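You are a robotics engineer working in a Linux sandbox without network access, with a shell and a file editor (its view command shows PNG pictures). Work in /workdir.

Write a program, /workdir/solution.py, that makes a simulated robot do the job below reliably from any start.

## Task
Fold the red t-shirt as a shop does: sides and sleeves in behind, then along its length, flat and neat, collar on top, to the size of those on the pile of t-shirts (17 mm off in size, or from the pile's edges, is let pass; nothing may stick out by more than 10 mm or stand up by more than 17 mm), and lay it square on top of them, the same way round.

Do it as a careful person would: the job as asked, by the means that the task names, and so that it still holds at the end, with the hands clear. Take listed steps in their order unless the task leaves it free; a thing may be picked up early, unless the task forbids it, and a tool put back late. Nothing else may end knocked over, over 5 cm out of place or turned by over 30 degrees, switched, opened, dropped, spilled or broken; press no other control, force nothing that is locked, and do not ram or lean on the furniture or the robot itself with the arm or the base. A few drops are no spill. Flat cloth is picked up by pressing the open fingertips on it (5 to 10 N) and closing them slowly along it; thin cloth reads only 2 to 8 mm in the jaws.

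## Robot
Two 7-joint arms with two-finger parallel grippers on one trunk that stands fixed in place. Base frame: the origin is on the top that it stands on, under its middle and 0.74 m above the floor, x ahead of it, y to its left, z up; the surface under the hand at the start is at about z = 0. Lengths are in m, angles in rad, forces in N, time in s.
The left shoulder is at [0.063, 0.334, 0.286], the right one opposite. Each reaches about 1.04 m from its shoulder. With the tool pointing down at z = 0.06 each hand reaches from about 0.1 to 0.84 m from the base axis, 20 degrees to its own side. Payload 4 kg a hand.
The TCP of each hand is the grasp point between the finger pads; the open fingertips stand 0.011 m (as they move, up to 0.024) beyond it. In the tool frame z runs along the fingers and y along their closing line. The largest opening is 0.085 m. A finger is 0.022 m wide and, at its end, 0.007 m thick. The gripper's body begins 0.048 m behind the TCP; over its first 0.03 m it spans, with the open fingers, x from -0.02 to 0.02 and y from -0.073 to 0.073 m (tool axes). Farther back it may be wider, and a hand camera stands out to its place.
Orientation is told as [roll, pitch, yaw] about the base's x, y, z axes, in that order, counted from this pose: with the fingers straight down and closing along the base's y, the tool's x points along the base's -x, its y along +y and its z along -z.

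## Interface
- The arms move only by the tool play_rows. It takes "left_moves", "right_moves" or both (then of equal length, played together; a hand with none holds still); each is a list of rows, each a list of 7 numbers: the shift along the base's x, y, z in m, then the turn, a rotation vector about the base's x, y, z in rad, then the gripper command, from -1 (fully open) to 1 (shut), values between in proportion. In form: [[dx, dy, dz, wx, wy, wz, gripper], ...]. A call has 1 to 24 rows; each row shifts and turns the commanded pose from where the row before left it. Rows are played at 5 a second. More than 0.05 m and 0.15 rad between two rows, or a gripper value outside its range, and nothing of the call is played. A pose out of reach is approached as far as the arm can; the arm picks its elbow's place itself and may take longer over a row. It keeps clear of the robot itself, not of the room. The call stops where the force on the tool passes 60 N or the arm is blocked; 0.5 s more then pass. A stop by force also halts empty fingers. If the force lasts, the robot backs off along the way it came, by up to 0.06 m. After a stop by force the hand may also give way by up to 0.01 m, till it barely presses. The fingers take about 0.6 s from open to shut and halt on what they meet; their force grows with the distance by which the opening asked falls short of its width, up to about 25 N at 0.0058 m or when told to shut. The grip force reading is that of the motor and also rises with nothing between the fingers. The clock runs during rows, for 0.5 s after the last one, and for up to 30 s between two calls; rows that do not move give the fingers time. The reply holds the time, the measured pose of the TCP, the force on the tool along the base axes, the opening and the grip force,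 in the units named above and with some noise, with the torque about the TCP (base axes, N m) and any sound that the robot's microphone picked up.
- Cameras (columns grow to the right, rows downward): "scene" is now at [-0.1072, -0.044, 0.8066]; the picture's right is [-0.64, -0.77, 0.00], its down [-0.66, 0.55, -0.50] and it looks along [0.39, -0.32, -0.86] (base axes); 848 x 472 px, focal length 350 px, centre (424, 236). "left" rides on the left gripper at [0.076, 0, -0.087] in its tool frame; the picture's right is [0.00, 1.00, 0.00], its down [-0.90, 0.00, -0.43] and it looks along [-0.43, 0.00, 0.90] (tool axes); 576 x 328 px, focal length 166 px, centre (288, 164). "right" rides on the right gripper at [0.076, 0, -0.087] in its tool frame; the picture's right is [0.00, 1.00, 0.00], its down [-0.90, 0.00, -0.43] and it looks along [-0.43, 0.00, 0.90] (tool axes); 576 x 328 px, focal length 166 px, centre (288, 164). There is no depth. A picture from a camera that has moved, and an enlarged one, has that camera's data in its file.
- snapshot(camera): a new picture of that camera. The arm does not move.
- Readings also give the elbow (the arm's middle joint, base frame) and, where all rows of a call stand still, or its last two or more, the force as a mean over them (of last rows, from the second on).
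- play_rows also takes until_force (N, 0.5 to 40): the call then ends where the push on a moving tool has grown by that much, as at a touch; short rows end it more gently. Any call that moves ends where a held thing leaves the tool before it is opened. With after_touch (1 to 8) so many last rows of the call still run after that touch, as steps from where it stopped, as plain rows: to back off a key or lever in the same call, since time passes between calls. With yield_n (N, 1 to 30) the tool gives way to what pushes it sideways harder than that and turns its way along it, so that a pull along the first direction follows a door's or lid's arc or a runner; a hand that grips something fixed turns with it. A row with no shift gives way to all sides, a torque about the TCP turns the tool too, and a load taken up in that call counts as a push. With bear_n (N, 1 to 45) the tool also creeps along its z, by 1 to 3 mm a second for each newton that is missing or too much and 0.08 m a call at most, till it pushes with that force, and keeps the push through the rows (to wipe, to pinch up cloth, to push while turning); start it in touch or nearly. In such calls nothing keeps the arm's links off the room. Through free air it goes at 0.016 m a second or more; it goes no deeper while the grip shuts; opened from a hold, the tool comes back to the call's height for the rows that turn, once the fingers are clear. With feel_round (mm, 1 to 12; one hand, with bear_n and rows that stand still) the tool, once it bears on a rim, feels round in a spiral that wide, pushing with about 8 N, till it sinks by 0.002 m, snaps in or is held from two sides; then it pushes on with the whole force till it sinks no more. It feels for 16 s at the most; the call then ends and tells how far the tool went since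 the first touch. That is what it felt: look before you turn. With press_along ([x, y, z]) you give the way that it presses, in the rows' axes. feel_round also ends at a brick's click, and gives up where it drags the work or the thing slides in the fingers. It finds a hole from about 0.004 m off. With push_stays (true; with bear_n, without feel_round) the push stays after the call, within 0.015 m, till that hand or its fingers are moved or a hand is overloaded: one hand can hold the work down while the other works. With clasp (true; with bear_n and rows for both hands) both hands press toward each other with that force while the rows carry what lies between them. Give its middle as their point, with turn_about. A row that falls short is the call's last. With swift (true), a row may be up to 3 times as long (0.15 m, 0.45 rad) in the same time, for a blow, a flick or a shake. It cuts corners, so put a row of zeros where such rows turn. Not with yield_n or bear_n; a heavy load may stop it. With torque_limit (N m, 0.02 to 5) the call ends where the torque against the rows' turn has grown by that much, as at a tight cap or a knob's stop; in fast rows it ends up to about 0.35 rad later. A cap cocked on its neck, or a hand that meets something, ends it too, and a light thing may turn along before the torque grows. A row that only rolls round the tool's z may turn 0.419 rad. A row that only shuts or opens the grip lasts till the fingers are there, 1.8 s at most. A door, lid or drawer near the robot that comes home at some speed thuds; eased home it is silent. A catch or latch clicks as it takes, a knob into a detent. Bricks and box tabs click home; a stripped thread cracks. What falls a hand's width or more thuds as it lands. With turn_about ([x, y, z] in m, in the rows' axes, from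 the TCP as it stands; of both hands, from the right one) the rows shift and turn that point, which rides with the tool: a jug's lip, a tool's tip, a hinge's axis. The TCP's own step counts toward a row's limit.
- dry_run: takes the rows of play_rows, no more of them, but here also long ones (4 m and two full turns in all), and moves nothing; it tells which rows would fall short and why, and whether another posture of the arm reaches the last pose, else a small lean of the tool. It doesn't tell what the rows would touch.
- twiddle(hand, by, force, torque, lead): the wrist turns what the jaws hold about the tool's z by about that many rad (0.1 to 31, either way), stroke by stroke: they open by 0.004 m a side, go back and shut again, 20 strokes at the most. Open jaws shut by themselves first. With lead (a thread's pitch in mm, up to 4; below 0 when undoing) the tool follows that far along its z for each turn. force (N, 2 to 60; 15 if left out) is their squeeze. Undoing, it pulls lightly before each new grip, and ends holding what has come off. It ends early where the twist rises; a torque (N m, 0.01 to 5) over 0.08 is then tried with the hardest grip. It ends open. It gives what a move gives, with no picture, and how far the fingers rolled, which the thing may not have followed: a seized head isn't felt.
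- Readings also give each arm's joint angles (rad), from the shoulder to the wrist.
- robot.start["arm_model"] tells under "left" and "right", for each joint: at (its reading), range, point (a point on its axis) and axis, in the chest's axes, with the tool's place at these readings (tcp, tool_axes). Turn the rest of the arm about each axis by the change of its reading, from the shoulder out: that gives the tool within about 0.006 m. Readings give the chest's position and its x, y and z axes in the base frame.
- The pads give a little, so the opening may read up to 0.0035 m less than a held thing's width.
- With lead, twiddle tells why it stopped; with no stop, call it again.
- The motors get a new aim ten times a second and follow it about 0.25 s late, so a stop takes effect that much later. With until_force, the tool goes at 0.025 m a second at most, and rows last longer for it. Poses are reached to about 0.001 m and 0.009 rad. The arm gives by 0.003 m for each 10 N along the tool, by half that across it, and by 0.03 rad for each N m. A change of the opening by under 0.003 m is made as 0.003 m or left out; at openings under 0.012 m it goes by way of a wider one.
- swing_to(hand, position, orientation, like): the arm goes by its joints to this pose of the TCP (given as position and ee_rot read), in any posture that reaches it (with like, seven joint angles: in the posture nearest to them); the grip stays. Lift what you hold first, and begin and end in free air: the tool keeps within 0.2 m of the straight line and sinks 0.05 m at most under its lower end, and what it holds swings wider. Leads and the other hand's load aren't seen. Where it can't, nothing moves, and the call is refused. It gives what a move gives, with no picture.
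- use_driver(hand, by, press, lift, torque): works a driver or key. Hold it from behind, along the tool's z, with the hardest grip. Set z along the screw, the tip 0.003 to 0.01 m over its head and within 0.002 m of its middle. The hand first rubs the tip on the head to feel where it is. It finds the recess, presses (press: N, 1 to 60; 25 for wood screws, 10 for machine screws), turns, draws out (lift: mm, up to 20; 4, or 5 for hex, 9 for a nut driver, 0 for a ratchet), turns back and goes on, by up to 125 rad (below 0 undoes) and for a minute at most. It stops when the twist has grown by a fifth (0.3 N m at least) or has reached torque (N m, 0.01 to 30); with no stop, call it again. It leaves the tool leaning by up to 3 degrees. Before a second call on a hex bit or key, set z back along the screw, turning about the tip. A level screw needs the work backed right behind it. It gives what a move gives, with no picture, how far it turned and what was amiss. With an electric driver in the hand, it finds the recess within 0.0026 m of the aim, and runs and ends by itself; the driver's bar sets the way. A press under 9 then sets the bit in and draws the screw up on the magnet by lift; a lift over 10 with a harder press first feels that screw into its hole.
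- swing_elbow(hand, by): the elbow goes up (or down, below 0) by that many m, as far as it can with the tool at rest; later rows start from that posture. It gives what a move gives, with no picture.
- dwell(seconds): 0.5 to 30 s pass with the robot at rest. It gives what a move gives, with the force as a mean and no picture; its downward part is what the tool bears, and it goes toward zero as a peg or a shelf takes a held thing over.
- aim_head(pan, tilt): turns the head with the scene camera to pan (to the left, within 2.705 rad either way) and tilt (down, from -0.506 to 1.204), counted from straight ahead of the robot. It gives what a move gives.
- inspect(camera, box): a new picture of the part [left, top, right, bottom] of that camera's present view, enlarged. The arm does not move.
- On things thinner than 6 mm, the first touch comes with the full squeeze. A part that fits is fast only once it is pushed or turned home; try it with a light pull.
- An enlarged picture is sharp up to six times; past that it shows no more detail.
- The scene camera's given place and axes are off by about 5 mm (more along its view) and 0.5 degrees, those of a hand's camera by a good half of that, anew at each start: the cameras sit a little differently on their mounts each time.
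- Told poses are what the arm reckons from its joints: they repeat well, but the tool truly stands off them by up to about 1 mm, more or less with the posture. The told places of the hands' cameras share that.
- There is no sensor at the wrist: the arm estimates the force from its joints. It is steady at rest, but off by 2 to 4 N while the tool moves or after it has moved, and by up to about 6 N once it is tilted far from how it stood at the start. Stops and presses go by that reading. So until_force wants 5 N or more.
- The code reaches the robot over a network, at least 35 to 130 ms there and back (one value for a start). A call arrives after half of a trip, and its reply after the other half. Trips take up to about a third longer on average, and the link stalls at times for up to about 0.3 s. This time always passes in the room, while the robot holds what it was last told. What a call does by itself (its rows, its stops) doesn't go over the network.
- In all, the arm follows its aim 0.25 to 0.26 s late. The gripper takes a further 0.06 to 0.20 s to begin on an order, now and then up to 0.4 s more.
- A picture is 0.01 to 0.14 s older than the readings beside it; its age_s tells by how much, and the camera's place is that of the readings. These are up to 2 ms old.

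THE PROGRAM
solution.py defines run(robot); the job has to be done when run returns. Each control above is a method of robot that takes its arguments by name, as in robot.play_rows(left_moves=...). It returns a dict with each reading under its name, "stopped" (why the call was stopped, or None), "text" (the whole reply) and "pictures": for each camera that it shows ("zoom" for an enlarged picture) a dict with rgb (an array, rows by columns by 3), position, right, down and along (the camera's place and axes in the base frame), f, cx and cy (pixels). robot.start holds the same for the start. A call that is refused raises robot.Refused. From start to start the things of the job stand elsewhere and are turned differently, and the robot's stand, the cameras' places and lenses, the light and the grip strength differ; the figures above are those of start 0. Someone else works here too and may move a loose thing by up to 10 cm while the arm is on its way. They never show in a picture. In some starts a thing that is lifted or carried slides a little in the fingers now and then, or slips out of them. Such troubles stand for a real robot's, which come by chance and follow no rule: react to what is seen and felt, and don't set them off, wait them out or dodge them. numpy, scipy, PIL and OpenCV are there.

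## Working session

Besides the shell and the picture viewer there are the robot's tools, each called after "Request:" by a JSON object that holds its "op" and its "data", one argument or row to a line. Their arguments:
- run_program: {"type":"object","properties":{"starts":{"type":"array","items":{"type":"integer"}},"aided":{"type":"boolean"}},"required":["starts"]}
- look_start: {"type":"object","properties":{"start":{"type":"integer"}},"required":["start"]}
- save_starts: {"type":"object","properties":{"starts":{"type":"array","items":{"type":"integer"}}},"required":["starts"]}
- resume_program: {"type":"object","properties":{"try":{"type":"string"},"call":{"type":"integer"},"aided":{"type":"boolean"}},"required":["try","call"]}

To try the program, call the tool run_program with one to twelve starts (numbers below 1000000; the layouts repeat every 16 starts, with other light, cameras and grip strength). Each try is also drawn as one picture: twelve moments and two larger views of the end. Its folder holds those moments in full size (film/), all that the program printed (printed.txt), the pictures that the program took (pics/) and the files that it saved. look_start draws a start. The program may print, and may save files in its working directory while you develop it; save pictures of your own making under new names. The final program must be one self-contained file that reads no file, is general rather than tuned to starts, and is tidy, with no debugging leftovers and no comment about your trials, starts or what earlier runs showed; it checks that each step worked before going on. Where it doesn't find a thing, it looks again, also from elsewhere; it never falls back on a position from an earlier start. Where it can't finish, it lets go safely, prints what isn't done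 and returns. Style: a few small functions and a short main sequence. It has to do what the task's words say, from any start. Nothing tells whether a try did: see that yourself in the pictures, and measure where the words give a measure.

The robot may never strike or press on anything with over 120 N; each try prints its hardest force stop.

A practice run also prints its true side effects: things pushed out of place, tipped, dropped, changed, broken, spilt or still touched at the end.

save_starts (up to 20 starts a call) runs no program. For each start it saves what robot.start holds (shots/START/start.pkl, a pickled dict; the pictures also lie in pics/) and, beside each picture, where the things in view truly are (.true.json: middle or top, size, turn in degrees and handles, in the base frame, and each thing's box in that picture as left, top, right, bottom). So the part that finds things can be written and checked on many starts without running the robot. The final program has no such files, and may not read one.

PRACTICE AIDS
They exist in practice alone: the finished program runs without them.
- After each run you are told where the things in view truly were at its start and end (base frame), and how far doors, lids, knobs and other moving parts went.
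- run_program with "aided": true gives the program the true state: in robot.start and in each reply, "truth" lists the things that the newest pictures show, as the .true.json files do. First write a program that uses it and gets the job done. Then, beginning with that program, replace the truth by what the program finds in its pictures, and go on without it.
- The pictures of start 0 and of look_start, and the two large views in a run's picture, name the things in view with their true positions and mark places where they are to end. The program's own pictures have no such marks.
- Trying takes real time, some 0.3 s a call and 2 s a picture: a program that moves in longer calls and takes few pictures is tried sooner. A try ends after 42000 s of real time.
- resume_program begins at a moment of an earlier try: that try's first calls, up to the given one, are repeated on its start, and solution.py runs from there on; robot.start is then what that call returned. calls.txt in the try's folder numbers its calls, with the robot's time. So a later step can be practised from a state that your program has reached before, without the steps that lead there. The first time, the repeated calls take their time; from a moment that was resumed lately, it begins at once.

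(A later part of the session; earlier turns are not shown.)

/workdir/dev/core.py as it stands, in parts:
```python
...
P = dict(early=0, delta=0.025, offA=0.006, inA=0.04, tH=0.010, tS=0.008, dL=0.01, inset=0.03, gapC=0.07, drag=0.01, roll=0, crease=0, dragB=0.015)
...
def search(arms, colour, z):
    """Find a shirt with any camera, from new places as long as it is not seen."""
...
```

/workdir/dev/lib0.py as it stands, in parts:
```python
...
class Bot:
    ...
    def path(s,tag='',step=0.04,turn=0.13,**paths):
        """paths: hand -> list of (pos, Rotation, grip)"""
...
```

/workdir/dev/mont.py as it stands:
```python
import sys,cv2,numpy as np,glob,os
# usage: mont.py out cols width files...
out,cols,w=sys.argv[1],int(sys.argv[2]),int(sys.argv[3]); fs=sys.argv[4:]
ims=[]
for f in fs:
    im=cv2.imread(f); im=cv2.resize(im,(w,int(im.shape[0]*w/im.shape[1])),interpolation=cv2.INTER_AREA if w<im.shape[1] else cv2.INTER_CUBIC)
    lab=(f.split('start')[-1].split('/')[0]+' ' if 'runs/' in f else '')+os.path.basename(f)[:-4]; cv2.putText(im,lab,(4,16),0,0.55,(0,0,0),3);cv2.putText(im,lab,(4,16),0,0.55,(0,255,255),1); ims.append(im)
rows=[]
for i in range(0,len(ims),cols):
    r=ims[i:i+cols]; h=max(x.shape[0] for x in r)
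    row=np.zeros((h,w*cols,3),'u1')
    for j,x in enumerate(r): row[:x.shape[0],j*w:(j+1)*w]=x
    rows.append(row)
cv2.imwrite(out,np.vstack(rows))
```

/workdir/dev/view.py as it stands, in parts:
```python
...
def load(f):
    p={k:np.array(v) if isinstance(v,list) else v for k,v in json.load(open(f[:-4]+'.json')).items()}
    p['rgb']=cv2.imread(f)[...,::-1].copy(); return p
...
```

```bash
cd /workdir; python3 - <<'E'
import re,glob
for f in sorted(glob.glob('runs/019_start*/log.txt'))+sorted(glob.glob('runs/016_start[059]/log.txt')):
    L=open(f).read().split('\n'); out={'l':[],'r':[]}; who=''
    for l in L:
        if l.startswith('#'): who=l.split()[-1] if len(l.split())<6 else l.split('play_rows')[-1].strip()
        m=re.match(r'\s+([lr]) \[.* q \[(.*)\]',l)
        if m and not re.search('pat|stereo|final|packet',who): q=[float(x) for x in m[2].split(',')]; out[m[1]].append('%s%.1f/%.1f'%(who[0],q[0],q[1]))
    print(f[5:-8],'R',' '.join(out['r'][:19]))
    if '216' in f or '220' in f or '222' in f: print('     L',' '.join(out['l'][:24]))
E
python3 - <<'E'
import pickle,numpy as np
s=pickle.load(open('/workdir/shots/0/start.pkl','rb'))
for j in s['arm_model']['right']['joints'] if 'joints' in s['arm_model']['right'] else [s['arm_model']['right']]: print(j)
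print({k:v for k,v in s['arm_model']['right'].items() if k!='joints'})
E
```

```text
019_start208 R s-1.0/-0.3 s-1.1/-0.2 s-0.5/-0.2 s-0.5/-0.2 s-0.4/-0.2 l-0.4/0.0 p-0.1/0.3 p0.1/0.6 p0.2/0.6 c0.5/0.7 l0.4/0.6 l-0.3/0.0 l0.1/0.2 p-0.0/0.3 p0.2/0.6 p0.2/0.6 c0.1/0.6 l-0.0/0.4 l0.0/0.2
019_start209 R s-0.6/-0.2 s-0.7/-0.2 s-0.3/-0.2 s-0.2/-0.2 s-0.1/-0.2 l-0.2/-0.0 p0.1/0.3 p0.2/0.6 p0.2/0.6 c0.6/0.7 l0.5/0.5 l-0.1/-0.0 l0.3/0.1 p0.2/0.3 p0.2/0.6 p0.2/0.6 c0.2/0.6 l0.1/0.4 l0.2/0.1
019_start210 R s-0.7/-0.2 s-0.7/-0.2 s-0.3/-0.1 s-0.3/-0.1 s-0.3/-0.2 l-0.6/-0.2 p0.0/0.3 p0.2/0.6 p0.2/0.6 c0.3/0.6 l0.3/0.5 l-0.2/0.0 l-0.0/0.1 p-0.2/0.3 p-0.1/0.6 p-0.1/0.6 c-0.1/0.6 l-0.2/0.4 l-0.0/0.1
019_start211 R s-1.0/-0.3 s-1.1/-0.2 s-0.6/-0.2 s-0.6/-0.2 s-0.5/-0.2 l-0.4/0.0 p-0.1/0.3 p0.1/0.6 p0.1/0.6 c0.4/0.7 l0.4/0.6 l-0.3/0.0 l0.0/0.2 p-0.1/0.3 p0.1/0.6 p0.1/0.6 c0.1/0.6 l-0.1/0.4 l-0.0/0.2
019_start213 R s1.6/0.4 s1.6/0.3 s2.2/0.1 s2.2/0.1 s2.3/0.1 l2.4/-0.2 p2.9/-0.3 p3.1/-0.7 p3.1/-0.8 c3.1/-1.2
019_start214 R s-0.7/-0.2 s-0.7/-0.2 s-0.2/-0.2 s-0.2/-0.2 s-0.1/-0.2 l-0.1/-0.0 p0.1/0.3 p0.2/0.6 p0.2/0.6 c0.6/0.7 l0.5/0.5 l-0.1/-0.0 l0.3/0.1 p0.2/0.3 p0.2/0.6 p0.2/0.6 c0.2/0.6 l0.1/0.4 l0.2/0.1
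019_start216 R s1.1/-0.1 s0.9/0.0 s0.8/0.0 s0.8/0.0 s1.0/-0.1 l0.9/0.1 p1.1/0.2 p0.9/0.5 p0.9/0.6 c1.3/0.6 l1.4/0.4 l1.0/0.1 l1.3/0.2 p1.1/0.2 p0.9/0.5 p0.9/0.6 c0.9/0.5 l1.0/0.3 l1.3/0.1
     L s0.4/-0.4 s0.5/-0.1 s0.2/-0.1 s0.2/-0.1 s0.2/-0.4 l0.2/-0.3 p0.5/0.7 p0.5/0.8 p0.5/0.8 c0.4/0.6 l0.3/0.5 l0.3/-0.3 l0.3/-0.3 p0.4/0.7 p0.5/0.8 p0.5/0.8 c0.5/0.8 l0.5/0.8 l0.3/-0.3 f-0.2/-0.4 p-1.6/-0.9 p-1.7/-1.0 p-1.7/-1.0 c-1.6/-0.7
019_start219 R s1.5/0.5 s1.4/0.4 s2.2/0.2 s2.2/0.2 s2.3/0.2 l2.3/-0.1 p2.7/-0.3 p3.0/-0.6 p3.1/-0.6 c3.1/-1.2 l3.1/-1.1 l2.0/-0.6 l2.7/-0.5 p2.4/-0.7 p2.8/-0.8 p2.8/-0.8 c2.7/-0.8 l2.5/-0.7 l2.7/-0.5
019_start220 R s-0.8/-0.2 s-0.9/-0.2 s-0.5/-0.1 s-0.5/-0.1 s-0.4/-0.2 l-0.3/0.0 p-0.1/0.3 p0.1/0.6 p0.2/0.6 c0.5/0.7 l0.4/0.6 l-0.2/0.0 l0.1/0.2 p-0.0/0.3 p0.2/0.6 p0.2/0.6 c0.1/0.6 l-0.0/0.4 l0.1/0.2
     L s0.1/0.0 s0.3/0.2 s0.5/0.2 s0.6/0.2 s0.4/0.0 l0.4/0.1 p0.8/1.2 p0.8/1.3 p0.8/1.3 c0.7/1.0 l0.7/0.9 l0.6/-0.0 l0.6/-0.0 p0.8/1.2 p0.9/1.3 p0.9/1.3 c0.9/1.3 l0.8/1.2 l0.5/-0.0 f0.5/-0.0 p0.9/0.6 p0.9/0.8 p0.9/0.8 c0.9/0.5
019_start221 R s-0.7/-0.2 s-0.7/-0.1 s-0.3/-0.1 s-0.3/-0.1 s-0.2/-0.2 l-0.2/0.0 p0.0/0.3 p0.2/0.6 p0.2/0.6 c0.5/0.7 l0.5/0.5 l-0.1/0.0 l0.2/0.1 p0.0/0.3 p0.2/0.6 p0.2/0.6 c0.1/0.6 l0.0/0.4 l0.2/0.1
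019_start222 R s-1.1/-0.2 s-1.2/-0.2 s-0.8/-0.1 s-0.8/-0.1 s-0.6/-0.1 l-1.0/-0.1 p-0.3/0.4 p-0.0/0.6 p0.0/0.6 c0.2/0.7 l0.1/0.5 l-0.7/0.1 l-0.4/0.2 p-0.6/0.2
     L s0.5/0.1 s0.7/0.2 s1.0/0.2 s1.0/0.2 s0.9/0.1 l0.7/0.1 p1.0/1.2 p1.0/1.3 p1.0/1.4 c1.1/1.2 l1.1/1.1 l1.2/-0.0 l1.2/-0.0 p1.0/0.9
019_start223 R s1.6/0.6 s1.6/0.5 s2.4/0.2 s2.3/0.2 s2.4/0.2 l2.6/0.1 p2.9/-0.3 p3.1/-0.7 p3.1/-0.8 c3.1/-1.1
016_start0 R l0.1/0.0 p0.4/0.2 p0.4/0.6 b0.4/0.6 c0.7/0.6 l0.8/0.5 l0.2/0.0 p0.4/0.3 p0.4/0.6 b0.4/0.6 c0.4/0.6 l0.4/0.3 l0.3/0.0 f0.3/0.1 p0.4/0.3 p0.3/0.6 b0.3/0.6 f0.4/0.1 f1.1/0.6
016_start5 R l-0.0/0.1 p0.4/0.2 p0.5/0.5 b0.6/0.5 c0.7/0.6 l0.7/0.5 l-0.0/0.1 p0.3/0.2 p0.5/0.5 b0.5/0.5 c0.4/0.5 l0.3/0.3 l0.0/0.2 f0.2/0.2 p0.2/0.4 p0.2/0.7 b0.2/0.7 f0.2/0.2 f0.6/0.5
016_start9 R l0.2/0.0 p0.5/0.2 p0.5/0.5 b0.5/0.6 c0.8/0.6 l0.8/0.5 l0.2/0.1 p0.5/0.2 p0.6/0.5 b0.6/0.6 c0.5/0.5 l0.4/0.3 l0.3/0.1 f0.4/0.2 p0.4/0.4 p0.4/0.6 b0.4/0.6 f0.4/0.1 f0.8/0.3
{'at': [-0.06161, 0.3934, 0.6367, 1.50936, -0.23771, 1.31703, -2.4199], 'range': [[-3.05433, 3.05433], [-2.19911, 2.19911], [-3.05433, 3.05433], [0.03491, 2.53073], [-3.05433, 3.05433], [-2.04204, 2.04204], [-3.05433, 3.05433]], 'point': [[0.06, -0.33, -0.1283], [0.0597, -0.3354, 0.0], [0.1397, -0.3467, 0.1944], [0.224, -0.3468, 0.3872], [0.3793, -0.4751, 0.3335], [0.4564, -0.5428, 0.3069], [0.4566, -0.5426, 0.1395]], 'axis': [[0.0, 0.0, 1.0], [0.0616, 0.9981, 0.0], [-0.3825, 0.0236, -0.9236], [0.5977, 0.7687, -0.2279], [-0.7268, 0.6395, 0.2508], [0.6606, 0.7507, 0.0001], [-0.0002, 0.0001, 1.0]], 'slides': [False, False, False, False, False, False, False], 'tcp': [0.4566, -0.5427, -0.0026], 'tool_axes': [[-1.0, -0.0001, -0.0002], [-0.0001, 1.0, -0.0001], [0.0002, -0.0001, -1.0]]}
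{'at': [-0.06161, 0.3934, 0.6367, 1.50936, -0.23771, 1.31703, -2.4199], 'range': [[-3.05433, 3.05433], [-2.19911, 2.19911], [-3.05433, 3.05433], [0.03491, 2.53073], [-3.05433, 3.05433], [-2.04204, 2.04204], [-3.05433, 3.05433]], 'point': [[0.06, -0.33, -0.1283], [0.0597, -0.3354, 0.0], [0.1397, -0.3467, 0.1944], [0.224, -0.3468, 0.3872], [0.3793, -0.4751, 0.3335], [0.4564, -0.5428, 0.3069], [0.4566, -0.5426, 0.1395]], 'axis': [[0.0, 0.0, 1.0], [0.0616, 0.9981, 0.0], [-0.3825, 0.0236, -0.9236], [0.5977, 0.7687, -0.2279], [-0.7268, 0.6395, 0.2508], [0.6606, 0.7507, 0.0001], [-0.0002, 0.0001, 1.0]], 'slides': [False, False, False, False, False, False, False], 'tcp': [0.4566, -0.5427, -0.0026], 'tool_axes': [[-1.0, -0.0001, -0.0002], [-0.0001, 1.0, -0.0001], [0.0002, -0.0001, -1.0]]}
```

```bash
cd /workdir; for s in 208 209 210 211 214 216 220 221 219; do grep -hE "^(VARIANT|END|INPLACE|NOTE (back|MOVED|PILE))" runs/019_start$s/log.txt | sed 's/, /,/g; s/ own .* neck/ neck/; s/INPLACE //; s/NOTE //;s/ False//' | tr '\n' '|' | sed 's/|END \([12]\)/\nEND \1/g; s/|END  //g' | cut -c1-260; echo; grep -hE "^NOTE pat" runs/019_start$s/log.txt | awk '{printf "%s ", $5}'; grep -A2 "play_rows pat" runs/019_start$s/log.txt | grep -E "^ +[lr] " | python3 -c "
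import sys,re
o=[]
for l in sys.stdin:
    m=re.match(r'\s+([lr]) \[.*?, .*?, (.*?)\].* F \[(.*?)\]',l); o.append((int(m[2]),float(m[3].split(',')[2])))
print([o[i:i+2] for i in range(2,len(o),6)])" | sed 's/, /,/g'; done
```

```text
VARIANT 208 0 {'crease': 1}|back 0.040 flap 0.150|redness [None,None,None]|MOVED|redness [None,None,6]|redness [4,5,3]|blueness [3,0,13]
END 1 box [-119,117,-93,95] W 188 L [95,95,93,89,87,85] R [-89,-93,-93,-89,-87,-85] corners [[-111,-73],[-106,84],[100,81],[110,-70]] neck [-110,5] top 0.081 pile [0,1]|END none|

0.022 0.021 0.021 0.021 0.08 0.078 0.077 0.075 [[(10,-2.0),(10,-0.7)],[(10,-1.4),(9,0.8)],[(10,-1.0),(10,0.4)],[(10,-1.1),(10,0.1)],[(50,0.9),(50,1.9)],[(49,0.1),(50,3.9)],[(52,1.0),(52,1.9)],[(52,-1.4),(52,5.7)]]
VARIANT 209 1 {'delta': 0.01,'inset': 0.025}|back 0.040 flap 0.154|redness [None,None,None]|MOVED|redness [None,None,4]|redness [None,11,10]|blueness [3,1,None]
END 1 box [-115,115,-101,107] W 208 L [105,105,101,95,89,87] R [-97,-99,-97,-89,-87,-89] corners [[-95,-87],[-93,105],[104,83],[105,-84]] neck [-104,10] top 0.075 pile [-1,0]|

0.075 0.073 0.073 [[(51,3.9),(51,2.9)],[(50,1.8),(50,2.4)],[(52,2.0),(52,1.9)],[(53,-3.4),(53,4.9)]]
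VARIANT 210 2 {'inA': 0.12,'delta': 0.01,'inset': 0.025}|back 0.120 flap 0.152|redness [None,23,None]|MOVED|redness [None,None,1]|redness [5,11,5]|blueness [4,1,None]
END 1 box [-121,123,-101,111] W 212 L [107,111,105,97,93,87] R [-97,-101,-97,-91,-89,-95] corners [[-99,-92],[-97,106],[100,-82],[108,77]] neck [-110,8] top 0.085 pile [0,-1]
END 2 box [-121,121,-101,111] W 212 L [105,111,105,99,93,87] R [-97,-99,-97,-93,-89,-91] corners [[-100,-92],[-96,107],[107,-86],[109,85]] neck [-112,9] top 0.073 pile [0,-1]|

0.077 0.073 0.073 0.073 [[(56,1.9),(56,2.3)],[(57,3.4),(57,1.1)],[(58,1.1),(59,2.3)],[(59,-3.5),(60,5.1)]]
VARIANT 211 3 {'delta': 0.035,'inset': 0.025}|back 0.040 flap 0.150|redness [None,None,None]|MOVED|redness [None,None,6]|redness [None,3,11]|blueness [0,0,None]
END 1 box [-121,115,-105,97] W 202 L [93,97,93,89,87,83] R [-91,-95,-99,-91,-89,-89] corners [[-111,85],[-102,-84],[101,-83],[105,80]] neck [-108,4] top 0.081 pile [-1,1]
END 2 box [-123,117,-101,97] W 198 L [93,95,93,91,89,87] R [-91,-93,-97,-91,-91,-89] corners [[-112,86],[-104,-86],[107,82],[110,-84]] neck [-112,5] top 0.076 pile [-1,1]|

0.081 0.079 0.077 0.076 [[(48,6.3),(49,8.0)],[(47,5.1),(48,5.8)],[(47,3.9),(49,4.6)],[(49,1.2),(50,3.9)]]
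VARIANT 214 6 {'delta': 0.035,'inset': 0.025,'roll': 0.5}|back 0.040 flap 0.152|redness [None,16,None]|MOVED|redness [None,None,14]|redness [None,11,20]|blueness [1,1,None]
END 1 box [-123,115,-107,103] W 210 L [103,99,95,91,87,87] R [-93,-91,-107,-95,-81,-83] corners [[-101,-84],[-99,102],[98,-81],[100,80]] neck [-112,15] top 0.087 pile [0,-1]|

0.08 0.079 0.079 [[(52,2.9),(52,0.4)],[(52,1.9),(52,2.6)],[(55,0.4),(54,-0.9)],[(56,-1.9),(56,5.0)]]
VARIANT 216 8 {}|back 0.040 flap 0.152|redness [None,22,None]|MOVED|redness [None,None,11]|redness [20,None,14]|blueness [3,2,None]
END 1 box [-121,107,-107,99] W 206 L [95,95,95,95,97,97] R [-105,-107,-103,-97,-89,-85] corners [[-110,93],[-98,-101],[87,90],[94,-81]] neck [-112,5] top 0.08 pile [-1,0]
END 2 box [-125,109,-107,97] W 204 L [93,93,95,97,97,93] R [-105,-105,-105,-99,-91,-85] corners [[-114,93],[-98,-104],[92,91],[98,-83]] neck [-117,5] top 0.073 pile [-1,0]|

0.08 0.079 0.077 0.073 [[(53,1.8),(54,4.6)],[(53,1.5),(53,4.4)],[(56,1.7),(55,3.1)],[(55,-1.3),(57,9.7)]]
VARIANT 220 12 {}|back 0.040 flap 0.154|redness [None,19,None]|MOVED|redness [None,None,13]|redness [None,5,17]|blueness [0,1,None]
END 1 box [-117,111,-95,97] W 192 L [97,93,95,91,91,85] R [-91,-93,-91,-93,-87,-89] corners [[-110,87],[-105,-80],[96,83],[101,-80]] neck [-109,8] top 0.079 pile [0,0]
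END 2 box [-123,113,-95,99] W 194 L [99,97,97,93,91,87] R [-85,-91,-91,-93,-89,-87] corners [[-111,-78],[-110,89],[103,77],[105,-80]] neck [-115,9] top 0.073 pile [0,0]|

0.077 0.077 0.075 0.073 [[(51,5.1),(51,3.2)],[(51,1.6),(51,1.7)],[(52,0.8),(53,1.4)],[(53,-1.5),(55,7.7)]]
VARIANT 221 13 {'crease': 1}|back 0.040 flap 0.149|redness [None,None,None]|MOVED|redness [None,None,2]|redness [None,2,3]|blueness [2,1,None]
END 1 box [-121,113,-109,91] W 200 L [89,91,85,85,83,83] R [-89,-97,-103,-97,-87,-89] corners [[-111,82],[-102,-88],[95,77],[103,-73]] neck [-111,0] top 0.08 pile [-2,1]|END none|

0.024 0.023 0.023 0.023 0.078 0.074 0.073 0.073 [[(6,-0.8),(7,7.2)],[(7,-0.2),(6,-0.1)],[(6,1.3),(6,0.8)],[(6,0.1),(6,3.4)],[(49,14.0),(49,11.1)],[(46,12.1),(47,12.3)],[(46,6.8),(47,5.9)],[(48,2.7),(49,14.6)]]
VARIANT 219 11 {'crease': 1,'roll': 0.5}|back 0.040 flap 0.151|redness [None,None,None]|MOVED|redness [None,None,5]|redness [None,9,3]|

0.021 0.021 0.021 0.021 [[(47,0.3),(74,0.3)],[(9,0.2),(10,1.4)],[(10,1.0),(9,-0.3)],[(9,0.6),(10,1.4)]]
```

```bash
cd /workdir; python3 dev/mont.py /tmp/m.png 4 380 runs/019_start{208,209,210,211,214,216,220,221}/end1.png runs/019_start{208,211,220,221}/side.png; python3 - <<'E'
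import glob,json,re
for k in (208,213,219,223,216,222):
    L=open(f'/workdir/runs/019_start{k}/log.txt').read().split('\n')
    print(k,[l.strip()[:30]+l[l.index(' q '):] for l in L if re.match(r'\s+r \[',l)][:1])
import pickle,numpy as np,os
for k in sorted(int(os.path.basename(d)) for d in glob.glob('/workdir/shots/*'))[::3]:
    s=pickle.load(open(f'/workdir/shots/{k}/start.pkl','rb')); print(k,np.round(s['right_position'],2),np.round(s['right_joint angles'],1),np.round(s['left_position'],2),np.round(s['left_joint angles'],1))
E
for s in 208 211 214 220; do grep -A2 "carry<fold_onto" runs/019_start$s/log.txt | grep -E "^ +r " | sed 's/.* F //; s/gap.*//' | tr '\n' ' '; echo; done
```

```text
208 ['r [291, -266, 410] [-0.07, 0.0 q [-1.0, -0.3, -0.8, 1.6, -0.2, 1.8, -3.1]']
213 ['r [360, -255, 410] [-0.16, 0.0 q [1.6, 0.4, 2.0, 1.5, -0.4, 1.8, -3.0]']
219 ['r [320, -295, 410] [-0.18, 0.0 q [1.5, 0.5, 2.3, 1.6, -0.4, 1.9, -2.6]']
223 ['r [321, -245, 410] [-0.14, 0.0 q [1.6, 0.6, 2.3, 1.6, -0.5, 1.9, -2.7]']
216 ['r [308, -172, 409] [0.67, 0.0, q [1.1, -0.1, 0.5, 1.5, 0.0, 1.7, -3.1]']
222 ['r [322, -290, 410] [-0.06, 0.0 q [-1.1, -0.2, -1.0, 1.5, -0.2, 1.7, -3.1]']
0 [ 0.46 -0.54  0.28] [-0.1  0.4  0.6  1.5 -0.2  1.3 -2.4] [ 0.54 -0.04  0.31] [ 0.6  0.8 -0.2  0.7  0.1  1.7  2.4]
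3 [ 0.4  -0.46  0.32] [ 0.3  0.2  0.8  1.7 -0.1  1.3 -2.6] [ 0.54 -0.08  0.29] [ 0.7  0.9  0.1  0.6 -0.1  1.7  2.5]
6 [ 0.42 -0.52  0.31] [-0.   0.3  0.6  1.6 -0.2  1.4 -2.5] [ 0.45 -0.08  0.29] [ 0.9  0.7  0.2  1.  -0.1  1.5  2.4]
9 [ 0.52 -0.57  0.24] [-0.1  0.6  0.6  1.3 -0.3  1.3 -2.4] [ 0.37 -0.05  0.24] [ 0.8  0.5 -0.1  1.4  0.   1.2  2.2]
12 [ 0.44 -0.58  0.25] [-0.3  0.4  0.5  1.6 -0.2  1.2 -2.4] [ 0.37 -0.06  0.25] [ 0.7  0.5 -0.3  1.4  0.1  1.3  2.1]
15 [ 0.44 -0.61  0.26] [-0.4  0.4  0.4  1.5 -0.2  1.3 -2.4] [ 0.38 -0.01  0.24] [ 0.8  0.4 -0.   1.5  0.   1.2  2.3]
118 [ 0.42 -0.53  0.28] [ 0.   0.3  0.7  1.6 -0.2  1.3 -2.4] [ 0.54 -0.06  0.31] [ 0.7  0.8  0.1  0.6 -0.   1.7  2.5]
121 [ 0.46 -0.59  0.27] [-0.3  0.4  0.4  1.4 -0.2  1.3 -2.4] [ 0.54 -0.07  0.31] [ 0.7  0.8  0.1  0.5 -0.1  1.8  2.5]
124 [ 0.48 -0.58  0.24] [-0.2  0.5  0.5  1.5 -0.2  1.2 -2.4] [ 0.37 -0.04  0.27] [ 0.8  0.5 -0.1  1.4  0.1  1.3  2.2]
127 [ 0.41 -0.57  0.3 ] [-0.2  0.3  0.5  1.6 -0.1  1.3 -2.4] [ 0.54 -0.05  0.3 ] [ 0.6  0.8 -0.1  0.7  0.   1.6  2.5]
130 [ 0.44 -0.64  0.24] [-0.6  0.5  0.2  1.4 -0.1  1.2 -2.4] [ 0.54 -0.07  0.32] [ 0.6  0.9 -0.3  0.5  0.2  1.8  2.4]
133 [ 0.43 -0.46  0.33] [ 0.4  0.3  0.9  1.6 -0.2  1.4 -2.6] [ 0.37 -0.05  0.24] [ 0.7  0.5 -0.3  1.4  0.1  1.2  2.1]
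136 [ 0.42 -0.43  0.27] [ 0.5  0.3  1.   1.8 -0.2  1.2 -2.6] [0.54 0.06 0.32] [ 0.4  0.6 -0.3  1.   0.2  1.6  2.5]
139 [ 0.45 -0.51  0.33] [ 0.   0.3  0.7  1.5 -0.2  1.4 -2.5] [ 0.54 -0.02  0.3 ] [ 0.6  0.7 -0.2  0.8  0.1  1.6  2.5]
142 [ 0.43 -0.62  0.25] [-0.5  0.4  0.2  1.5 -0.1  1.2 -2.4] [ 0.38 -0.    0.25] [ 0.8  0.4 -0.1  1.5  0.   1.2  2.3]
145 [ 0.45 -0.6   0.27] [-0.4  0.4  0.4  1.4 -0.2  1.3 -2.4] [ 0.54 -0.03  0.29] [ 0.6  0.8 -0.2  0.8  0.1  1.6  2.4]
148 [ 0.5  -0.56  0.23] [-0.1  0.5  0.6  1.4 -0.3  1.2 -2.4] [ 0.37 -0.04  0.24] [ 0.7  0.5 -0.3  1.4  0.1  1.2  2.2]
151 [ 0.45 -0.51  0.24] [-0.   0.4  0.6  1.7 -0.2  1.2 -2.5] [ 0.37 -0.03  0.24] [ 0.8  0.5 -0.1  1.5  0.1  1.2  2.2]
184 [ 0.43 -0.45  0.24] [ 0.5  0.4  1.1  1.8 -0.4  1.2 -2.4] [ 0.54 -0.    0.32] [ 0.5  0.7 -0.3  0.8  0.2  1.7  2.4]
[-0.6, -4.6, -0.3]  [-0.6, -7.6, 2.6]  [-2.1, 0.7, 1.8]  
[-0.5, -0.2, 0.4]  [-0.1, -2.6, 0.9]  [-2.9, -0.3, 2.5]  
[-1.4, -2.8, -1.1]  [0.7, -10.0, 1.1]  [-1.4, 0.4, 1.2]  
[1.9, 1.2, -2.5]  [1.1, 0.2, -0.6]  [0.3, -0.5, 2.4]  
```

View /tmp/m.png

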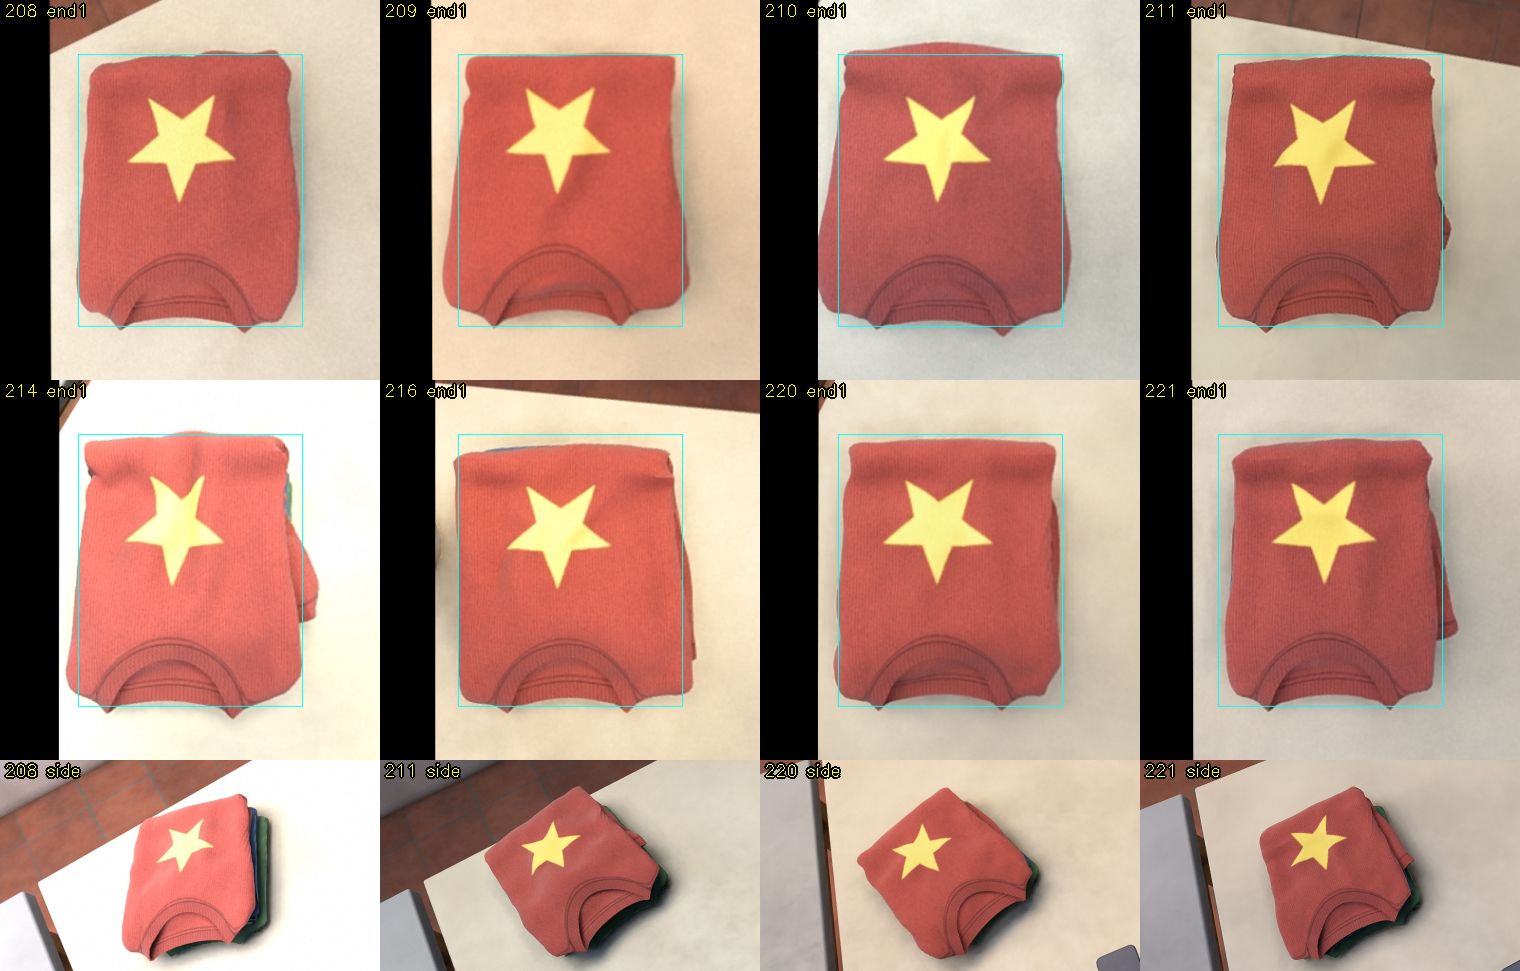

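```bash
cd /workdir; grep -n "END none" -B6 runs/019_start208/log.txt | cut -c1-200; ls runs/019_start208/pics | tail -40 | tr '\n' ' '; n=$(grep "END none" -B1 runs/019_start208/log.txt | head -1 | sed 's/#\([0-9]*\).*/\1/'); echo $n; ls runs/019_start208/film
```

```text
239-#101 [ 2748s t=144.5] play_rows look_at_packet<look_at_packet  
240-     l [455, 209, 109] [-2.03, 0.0, -0.12] F [17.7, 25.3, -5.4] gap 0.0675 0.0 q [0.7, 0.6, 0.7, 1.9, -0.6, 1.0, -0.8]
241-     r [420, 138, 109] [1.11, -0.01, -0.11] F [-16.6, -28.0, 3.8] gap 0.0672 0.1 q [0.9, 0.7, 0.0, 1.4, -0.0, 0.9, -2.9]
242-     ! left hand out of reach, approached as far as the arm can: row 1 (row 1: the arm would meet the other arm; short by 0.02 m and 0.0 rad)
243-     ! right hand out of reach, approached as far as the arm can: row 1 (row 1: the arm would meet the other arm; short by 0.021 m and 0.0 rad)
244-#102 [ 2748s t=0.0] snapshot look_at_packet<look_at_packet left 
245:END none
084_right.json 084_right.png 091_right.json 091_right.png 092_left.json 092_left.png 093_scene.json 093_scene.png 094_right.json 094_right.png 099_left.json 099_left.png 100_zoom.json 100_zoom.png 105_left.json 105_left.png 109_left.json 109_left.png 114_left.json 114_left.png 118_left.json 118_left.png 121_left.json 121_left.png 123_left.json 123_left.png 124_zoom.json 124_zoom.png 126_left.json 126_left.png 127_zoom.json 127_zoom.png 129_left.json 129_left.png 130_zoom.json 130_zoom.png 132_scene.json 132_scene.png 133_zoom.json 133_zoom.png 102
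00_0s.png
01_5s.png
02_21s.png
03_31s.png
04_47s.png
05_58s.png
06_78s.png
07_89s.png
08_107s.png
09_122s.png
10_137s.png
11_152s.png
```

View /workdir/runs/019_start216/film.png

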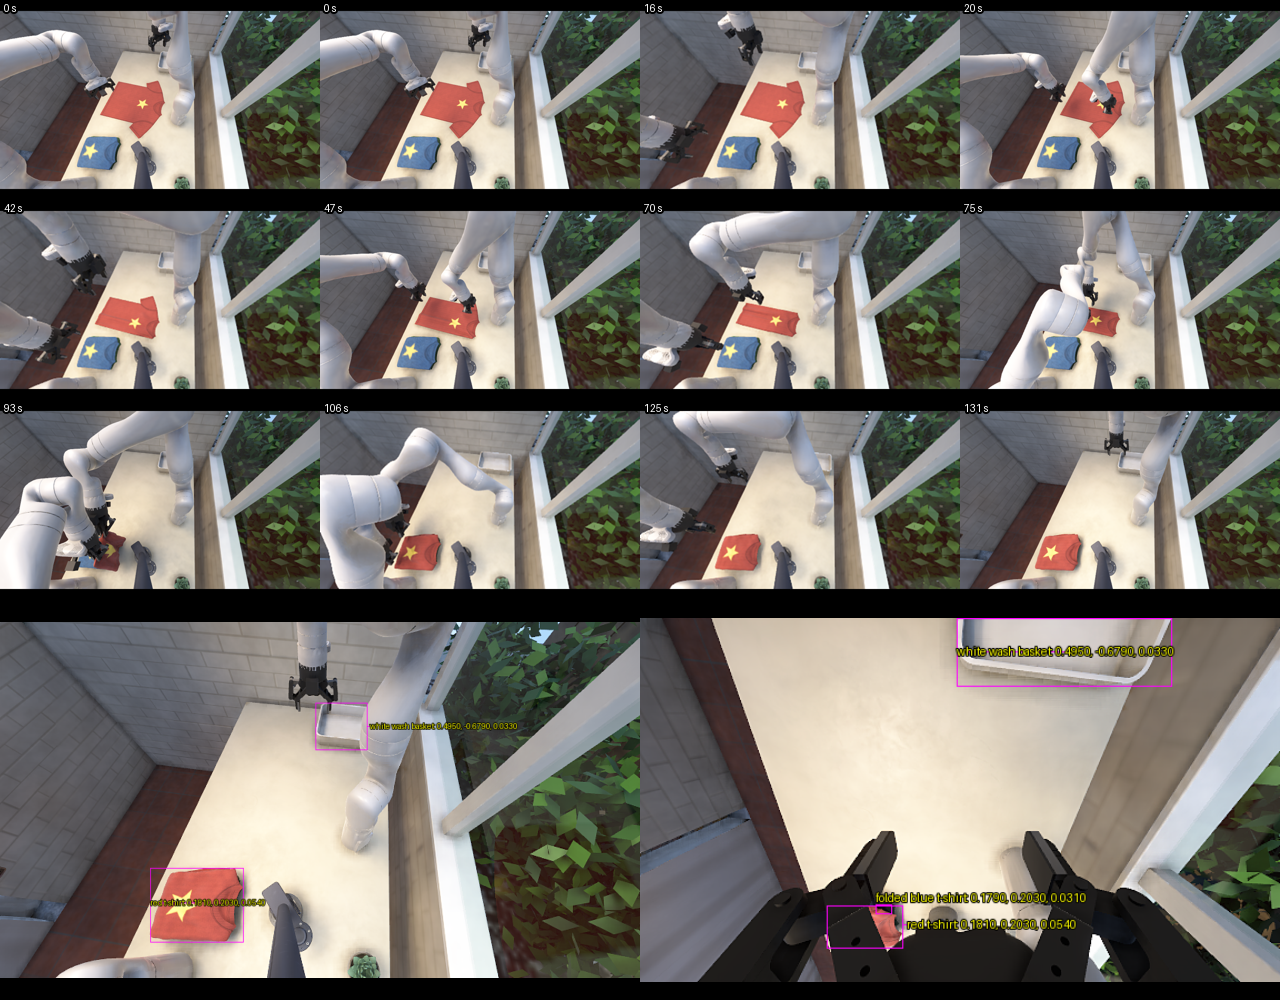

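```bash
cd /workdir; python3 - <<'E'
import re,glob,numpy as np,pickle
from scipy.spatial.transform import Rotation as R
M=pickle.load(open('shots/0/start.pkl','rb'))['arm_model']
def fk(h,q):
    m=M[h]; P=[np.array(p) for p in m['point']]+[np.array(m['tcp'])]; A=[np.array(a) for a in m['axis']]
    for i in range(7):
        r=R.from_rotvec(A[i]*(q[i]-m['at'][i]))
        for j in range(i+1,8): P[j]=P[i]+r.apply(P[j]-P[i])
        for j in range(i+1,7): A[j]=r.apply(A[j])
    return P,A
rows=[]
for f in glob.glob('runs/01[69]_start*/log.txt'):
    L=open(f).read().split('\n')
    for i,l in enumerate(L):
        if 'play_rows' in l and re.search('carry<fold_onto|pat|fold_onto_pile *$',l):
            d=[]
            for k in(1,2):
                m=re.match(r'\s+[lr] (\[.*?\]) (\[.*?\]) F (\[.*?\]).* q (\[.*\])',L[i+k]); d.append([np.array(eval(x)) for x in m.groups()])
            tips=[x[0]/1000 for x in d]; ax=[R.from_euler('ZXY',x[1]).apply([0,0,1]) for x in d]
            sp=lambda h: np.linalg.norm(tips[0]+h*ax[0]-tips[1]-h*ax[1])
            n=(tips[0]-tips[1])/sp(0); F=(d[0][2]-d[1][2])@n/2
            if sp(0)<0.1:
                Pl,Al=fk('left',d[0][3]); Pr,Ar=fk('right',d[1][3])
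                rows.append((round(sp(0)*1e3),round(sp(.1)*1e3),round(sp(.334)*1e3),round(F,1),round(tips[0][2]*1e3),f[5:-8],round(abs(Al[5]@n),1),round(abs(Ar[5]@n),1),d[0][3][5],d[1][3][5]))
for r in sorted(rows): print(*r)
E
```

```text
73 91 135 12.1 104 019_start216 0.7 0.7 1.2 0.8
73 92 138 7.4 55 019_start216 0.7 0.7 1.1 0.7
73 103 173 29.6 246 016_start4 0.8 0.9 1.3 1.1
74 93 139 5.1 105 019_start216 0.7 0.7 1.2 0.8
74 102 168 32.1 247 016_start4 0.5 0.3 1.1 1.4
75 103 168 16.5 256 016_start9 0.1 0.9 1.1 1.2
76 101 160 19.3 49 019_start211 1.0 0.7 0.7 0.9
76 103 166 27.2 48 019_start221 0.8 0.4 0.5 0.7
76 104 170 1.3 77 019_start209 0.9 0.4 0.8 0.8
77 102 160 19.3 59 019_start210 0.9 0.7 0.4 0.8
77 102 160 27.1 88 019_start221 0.9 0.5 0.6 0.7
77 102 160 30.2 105 019_start210 0.5 0.3 0.6 1.6
77 103 164 22.3 52 019_start208 0.6 0.3 0.8 0.8
77 103 164 23.8 53 019_start209 0.7 0.4 0.7 0.7
77 103 166 20.6 56 019_start214 1.0 0.9 0.4 0.9
78 102 158 29.3 93 019_start211 0.4 0.3 0.9 1.5
78 103 161 7.5 253 016_start9 0.9 0.9 1.3 1.1
79 103 161 13.3 101 019_start220 0.6 0.7 0.7 0.7
79 103 161 20.9 53 019_start220 0.7 0.7 0.4 0.6
79 104 163 -1.1 77 019_start214 0.4 0.9 0.4 0.9
79 105 165 31.9 99 019_start220 0.3 0.3 0.6 1.1
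80 103 156 31.5 99 019_start208 0.7 0.2 0.9 0.9
80 103 157 13.4 103 019_start214 0.9 0.9 0.6 1.0
80 104 160 12.9 101 019_start209 0.9 0.4 0.9 0.9
80 104 160 15.9 94 019_start221 0.9 0.5 0.6 0.8
81 102 154 10.0 254 016_start6 0.0 0.9 1.1 1.3
81 104 157 11.4 108 019_start210 0.8 0.8 0.6 0.9
81 104 157 12.0 95 019_start211 1.0 0.7 0.8 1.1
81 104 158 12.3 101 019_start208 0.7 0.4 1.0 0.9
81 105 161 7.1 99 016_start4 0.8 1.0 0.9 0.6
82 104 155 13.8 4 016_start4 0.9 1.0 0.7 0.2
83 104 153 3.8 250 016_start6 0.8 1.0 1.4 1.1
85 103 145 10.6 255 019_start221 0.7 0.2 1.2 1.2
85 104 148 7.3 264 019_start214 0.3 0.8 1.2 1.3
86 103 143 6.6 258 016_start11 0.9 0.5 1.2 1.3
86 104 146 3.4 251 016_start10 0.8 0.4 1.2 1.2
86 104 146 7.2 260 019_start208 0.9 0.1 1.2 1.4
86 105 150 4.0 259 019_start214 0.6 1.0 1.3 1.2
87 103 141 1.5 259 019_start211 0.9 0.6 1.2 1.3
87 105 147 4.4 7 016_start5 0.9 0.9 0.8 0.4
88 103 138 2.3 256 019_start208 0.9 0.9 1.4 1.2
88 103 141 1.8 254 016_start11 0.8 1.0 1.4 1.2
88 104 142 4.9 250 019_start221 0.7 1.0 1.3 1.2
88 105 145 -1.0 262 019_start220 0.3 0.7 1.2 1.3
88 105 145 3.7 99 016_start5 0.9 0.9 1.0 0.7
89 105 142 0.6 247 016_start10 0.8 1.0 1.3 1.2
89 105 142 7.2 62 016_start5 1.0 0.9 0.9 1.3
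89 105 143 5.5 259 016_start5 0.9 0.9 1.5 1.2
89 106 145 7.6 264 016_start5 0.7 0.9 1.2 1.3
90 105 140 0.7 252 019_start211 0.8 0.9 1.4 1.2
91 106 141 0.0 99 016_start2 0.8 1.0 0.9 0.6
91 107 145 7.2 121 016_start5 1.0 0.9 1.0 1.5
92 107 142 -0.1 257 019_start220 0.5 0.9 1.3 1.2
92 108 145 -0.2 100 016_start0 0.9 0.9 1.0 0.6
92 108 146 -0.4 7 016_start0 1.0 1.0 0.8 0.3
92 108 146 -0.0 251 016_start2 0.1 0.8 1.1 1.2
92 109 154 0.9 61 016_start2 1.0 0.9 1.2 1.8
93 105 133 5.7 64 016_start9 0.9 0.9 0.5 1.1
93 105 134 5.1 124 016_start9 0.8 1.0 0.7 1.3
93 107 142 0.6 257 019_start216 0.3 0.8 1.7 1.1
93 109 146 -0.6 121 016_start0 0.8 0.4 1.2 1.1
93 109 146 -0.5 62 016_start0 0.7 0.5 1.0 1.0
93 109 146 0.2 261 016_start0 0.9 0.1 1.2 1.4
93 109 147 0.7 5 016_start2 0.9 1.0 0.7 0.2
93 111 164 0.3 122 016_start2 1.0 0.9 1.4 1.8
94 108 140 -0.3 253 019_start216 0.3 0.6 1.8 1.4
94 109 144 -1.7 255 016_start0 0.8 0.9 1.4 1.2
94 109 144 -0.2 251 016_start1 0.8 1.0 1.4 1.2
95 110 145 -0.5 259 019_start219 0.8 0.8 1.5 1.2
95 110 145 0.3 247 016_start2 0.7 1.0 1.3 1.1
95 111 148 0.5 256 016_start1 0.9 0.4 1.2 1.2
95 111 149 0.8 262 016_start3 0.9 0.9 1.2 1.4
97 110 140 -0.2 62 016_start11 1.0 0.7 0.9 1.1
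97 110 140 0.7 123 016_start11 1.0 0.7 1.0 1.3
97 113 151 -0.1 266 019_start219 0.9 0.0 1.2 1.5
98 114 151 0.0 257 016_start3 0.8 1.0 1.4 1.2
98 114 152 -0.4 6 016_start9 1.0 0.9 0.8 0.3
98 114 152 -0.3 100 016_start9 0.9 0.9 1.0 0.6
98 119 189 0.8 124 016_start6 1.0 0.9 1.5 1.7
99 117 174 0.1 63 016_start6 1.0 0.9 1.3 1.7
100 116 153 0.9 7 016_start11 0.8 0.9 0.8 0.3
100 117 157 0.1 100 016_start11 0.8 0.9 1.0 0.6
```

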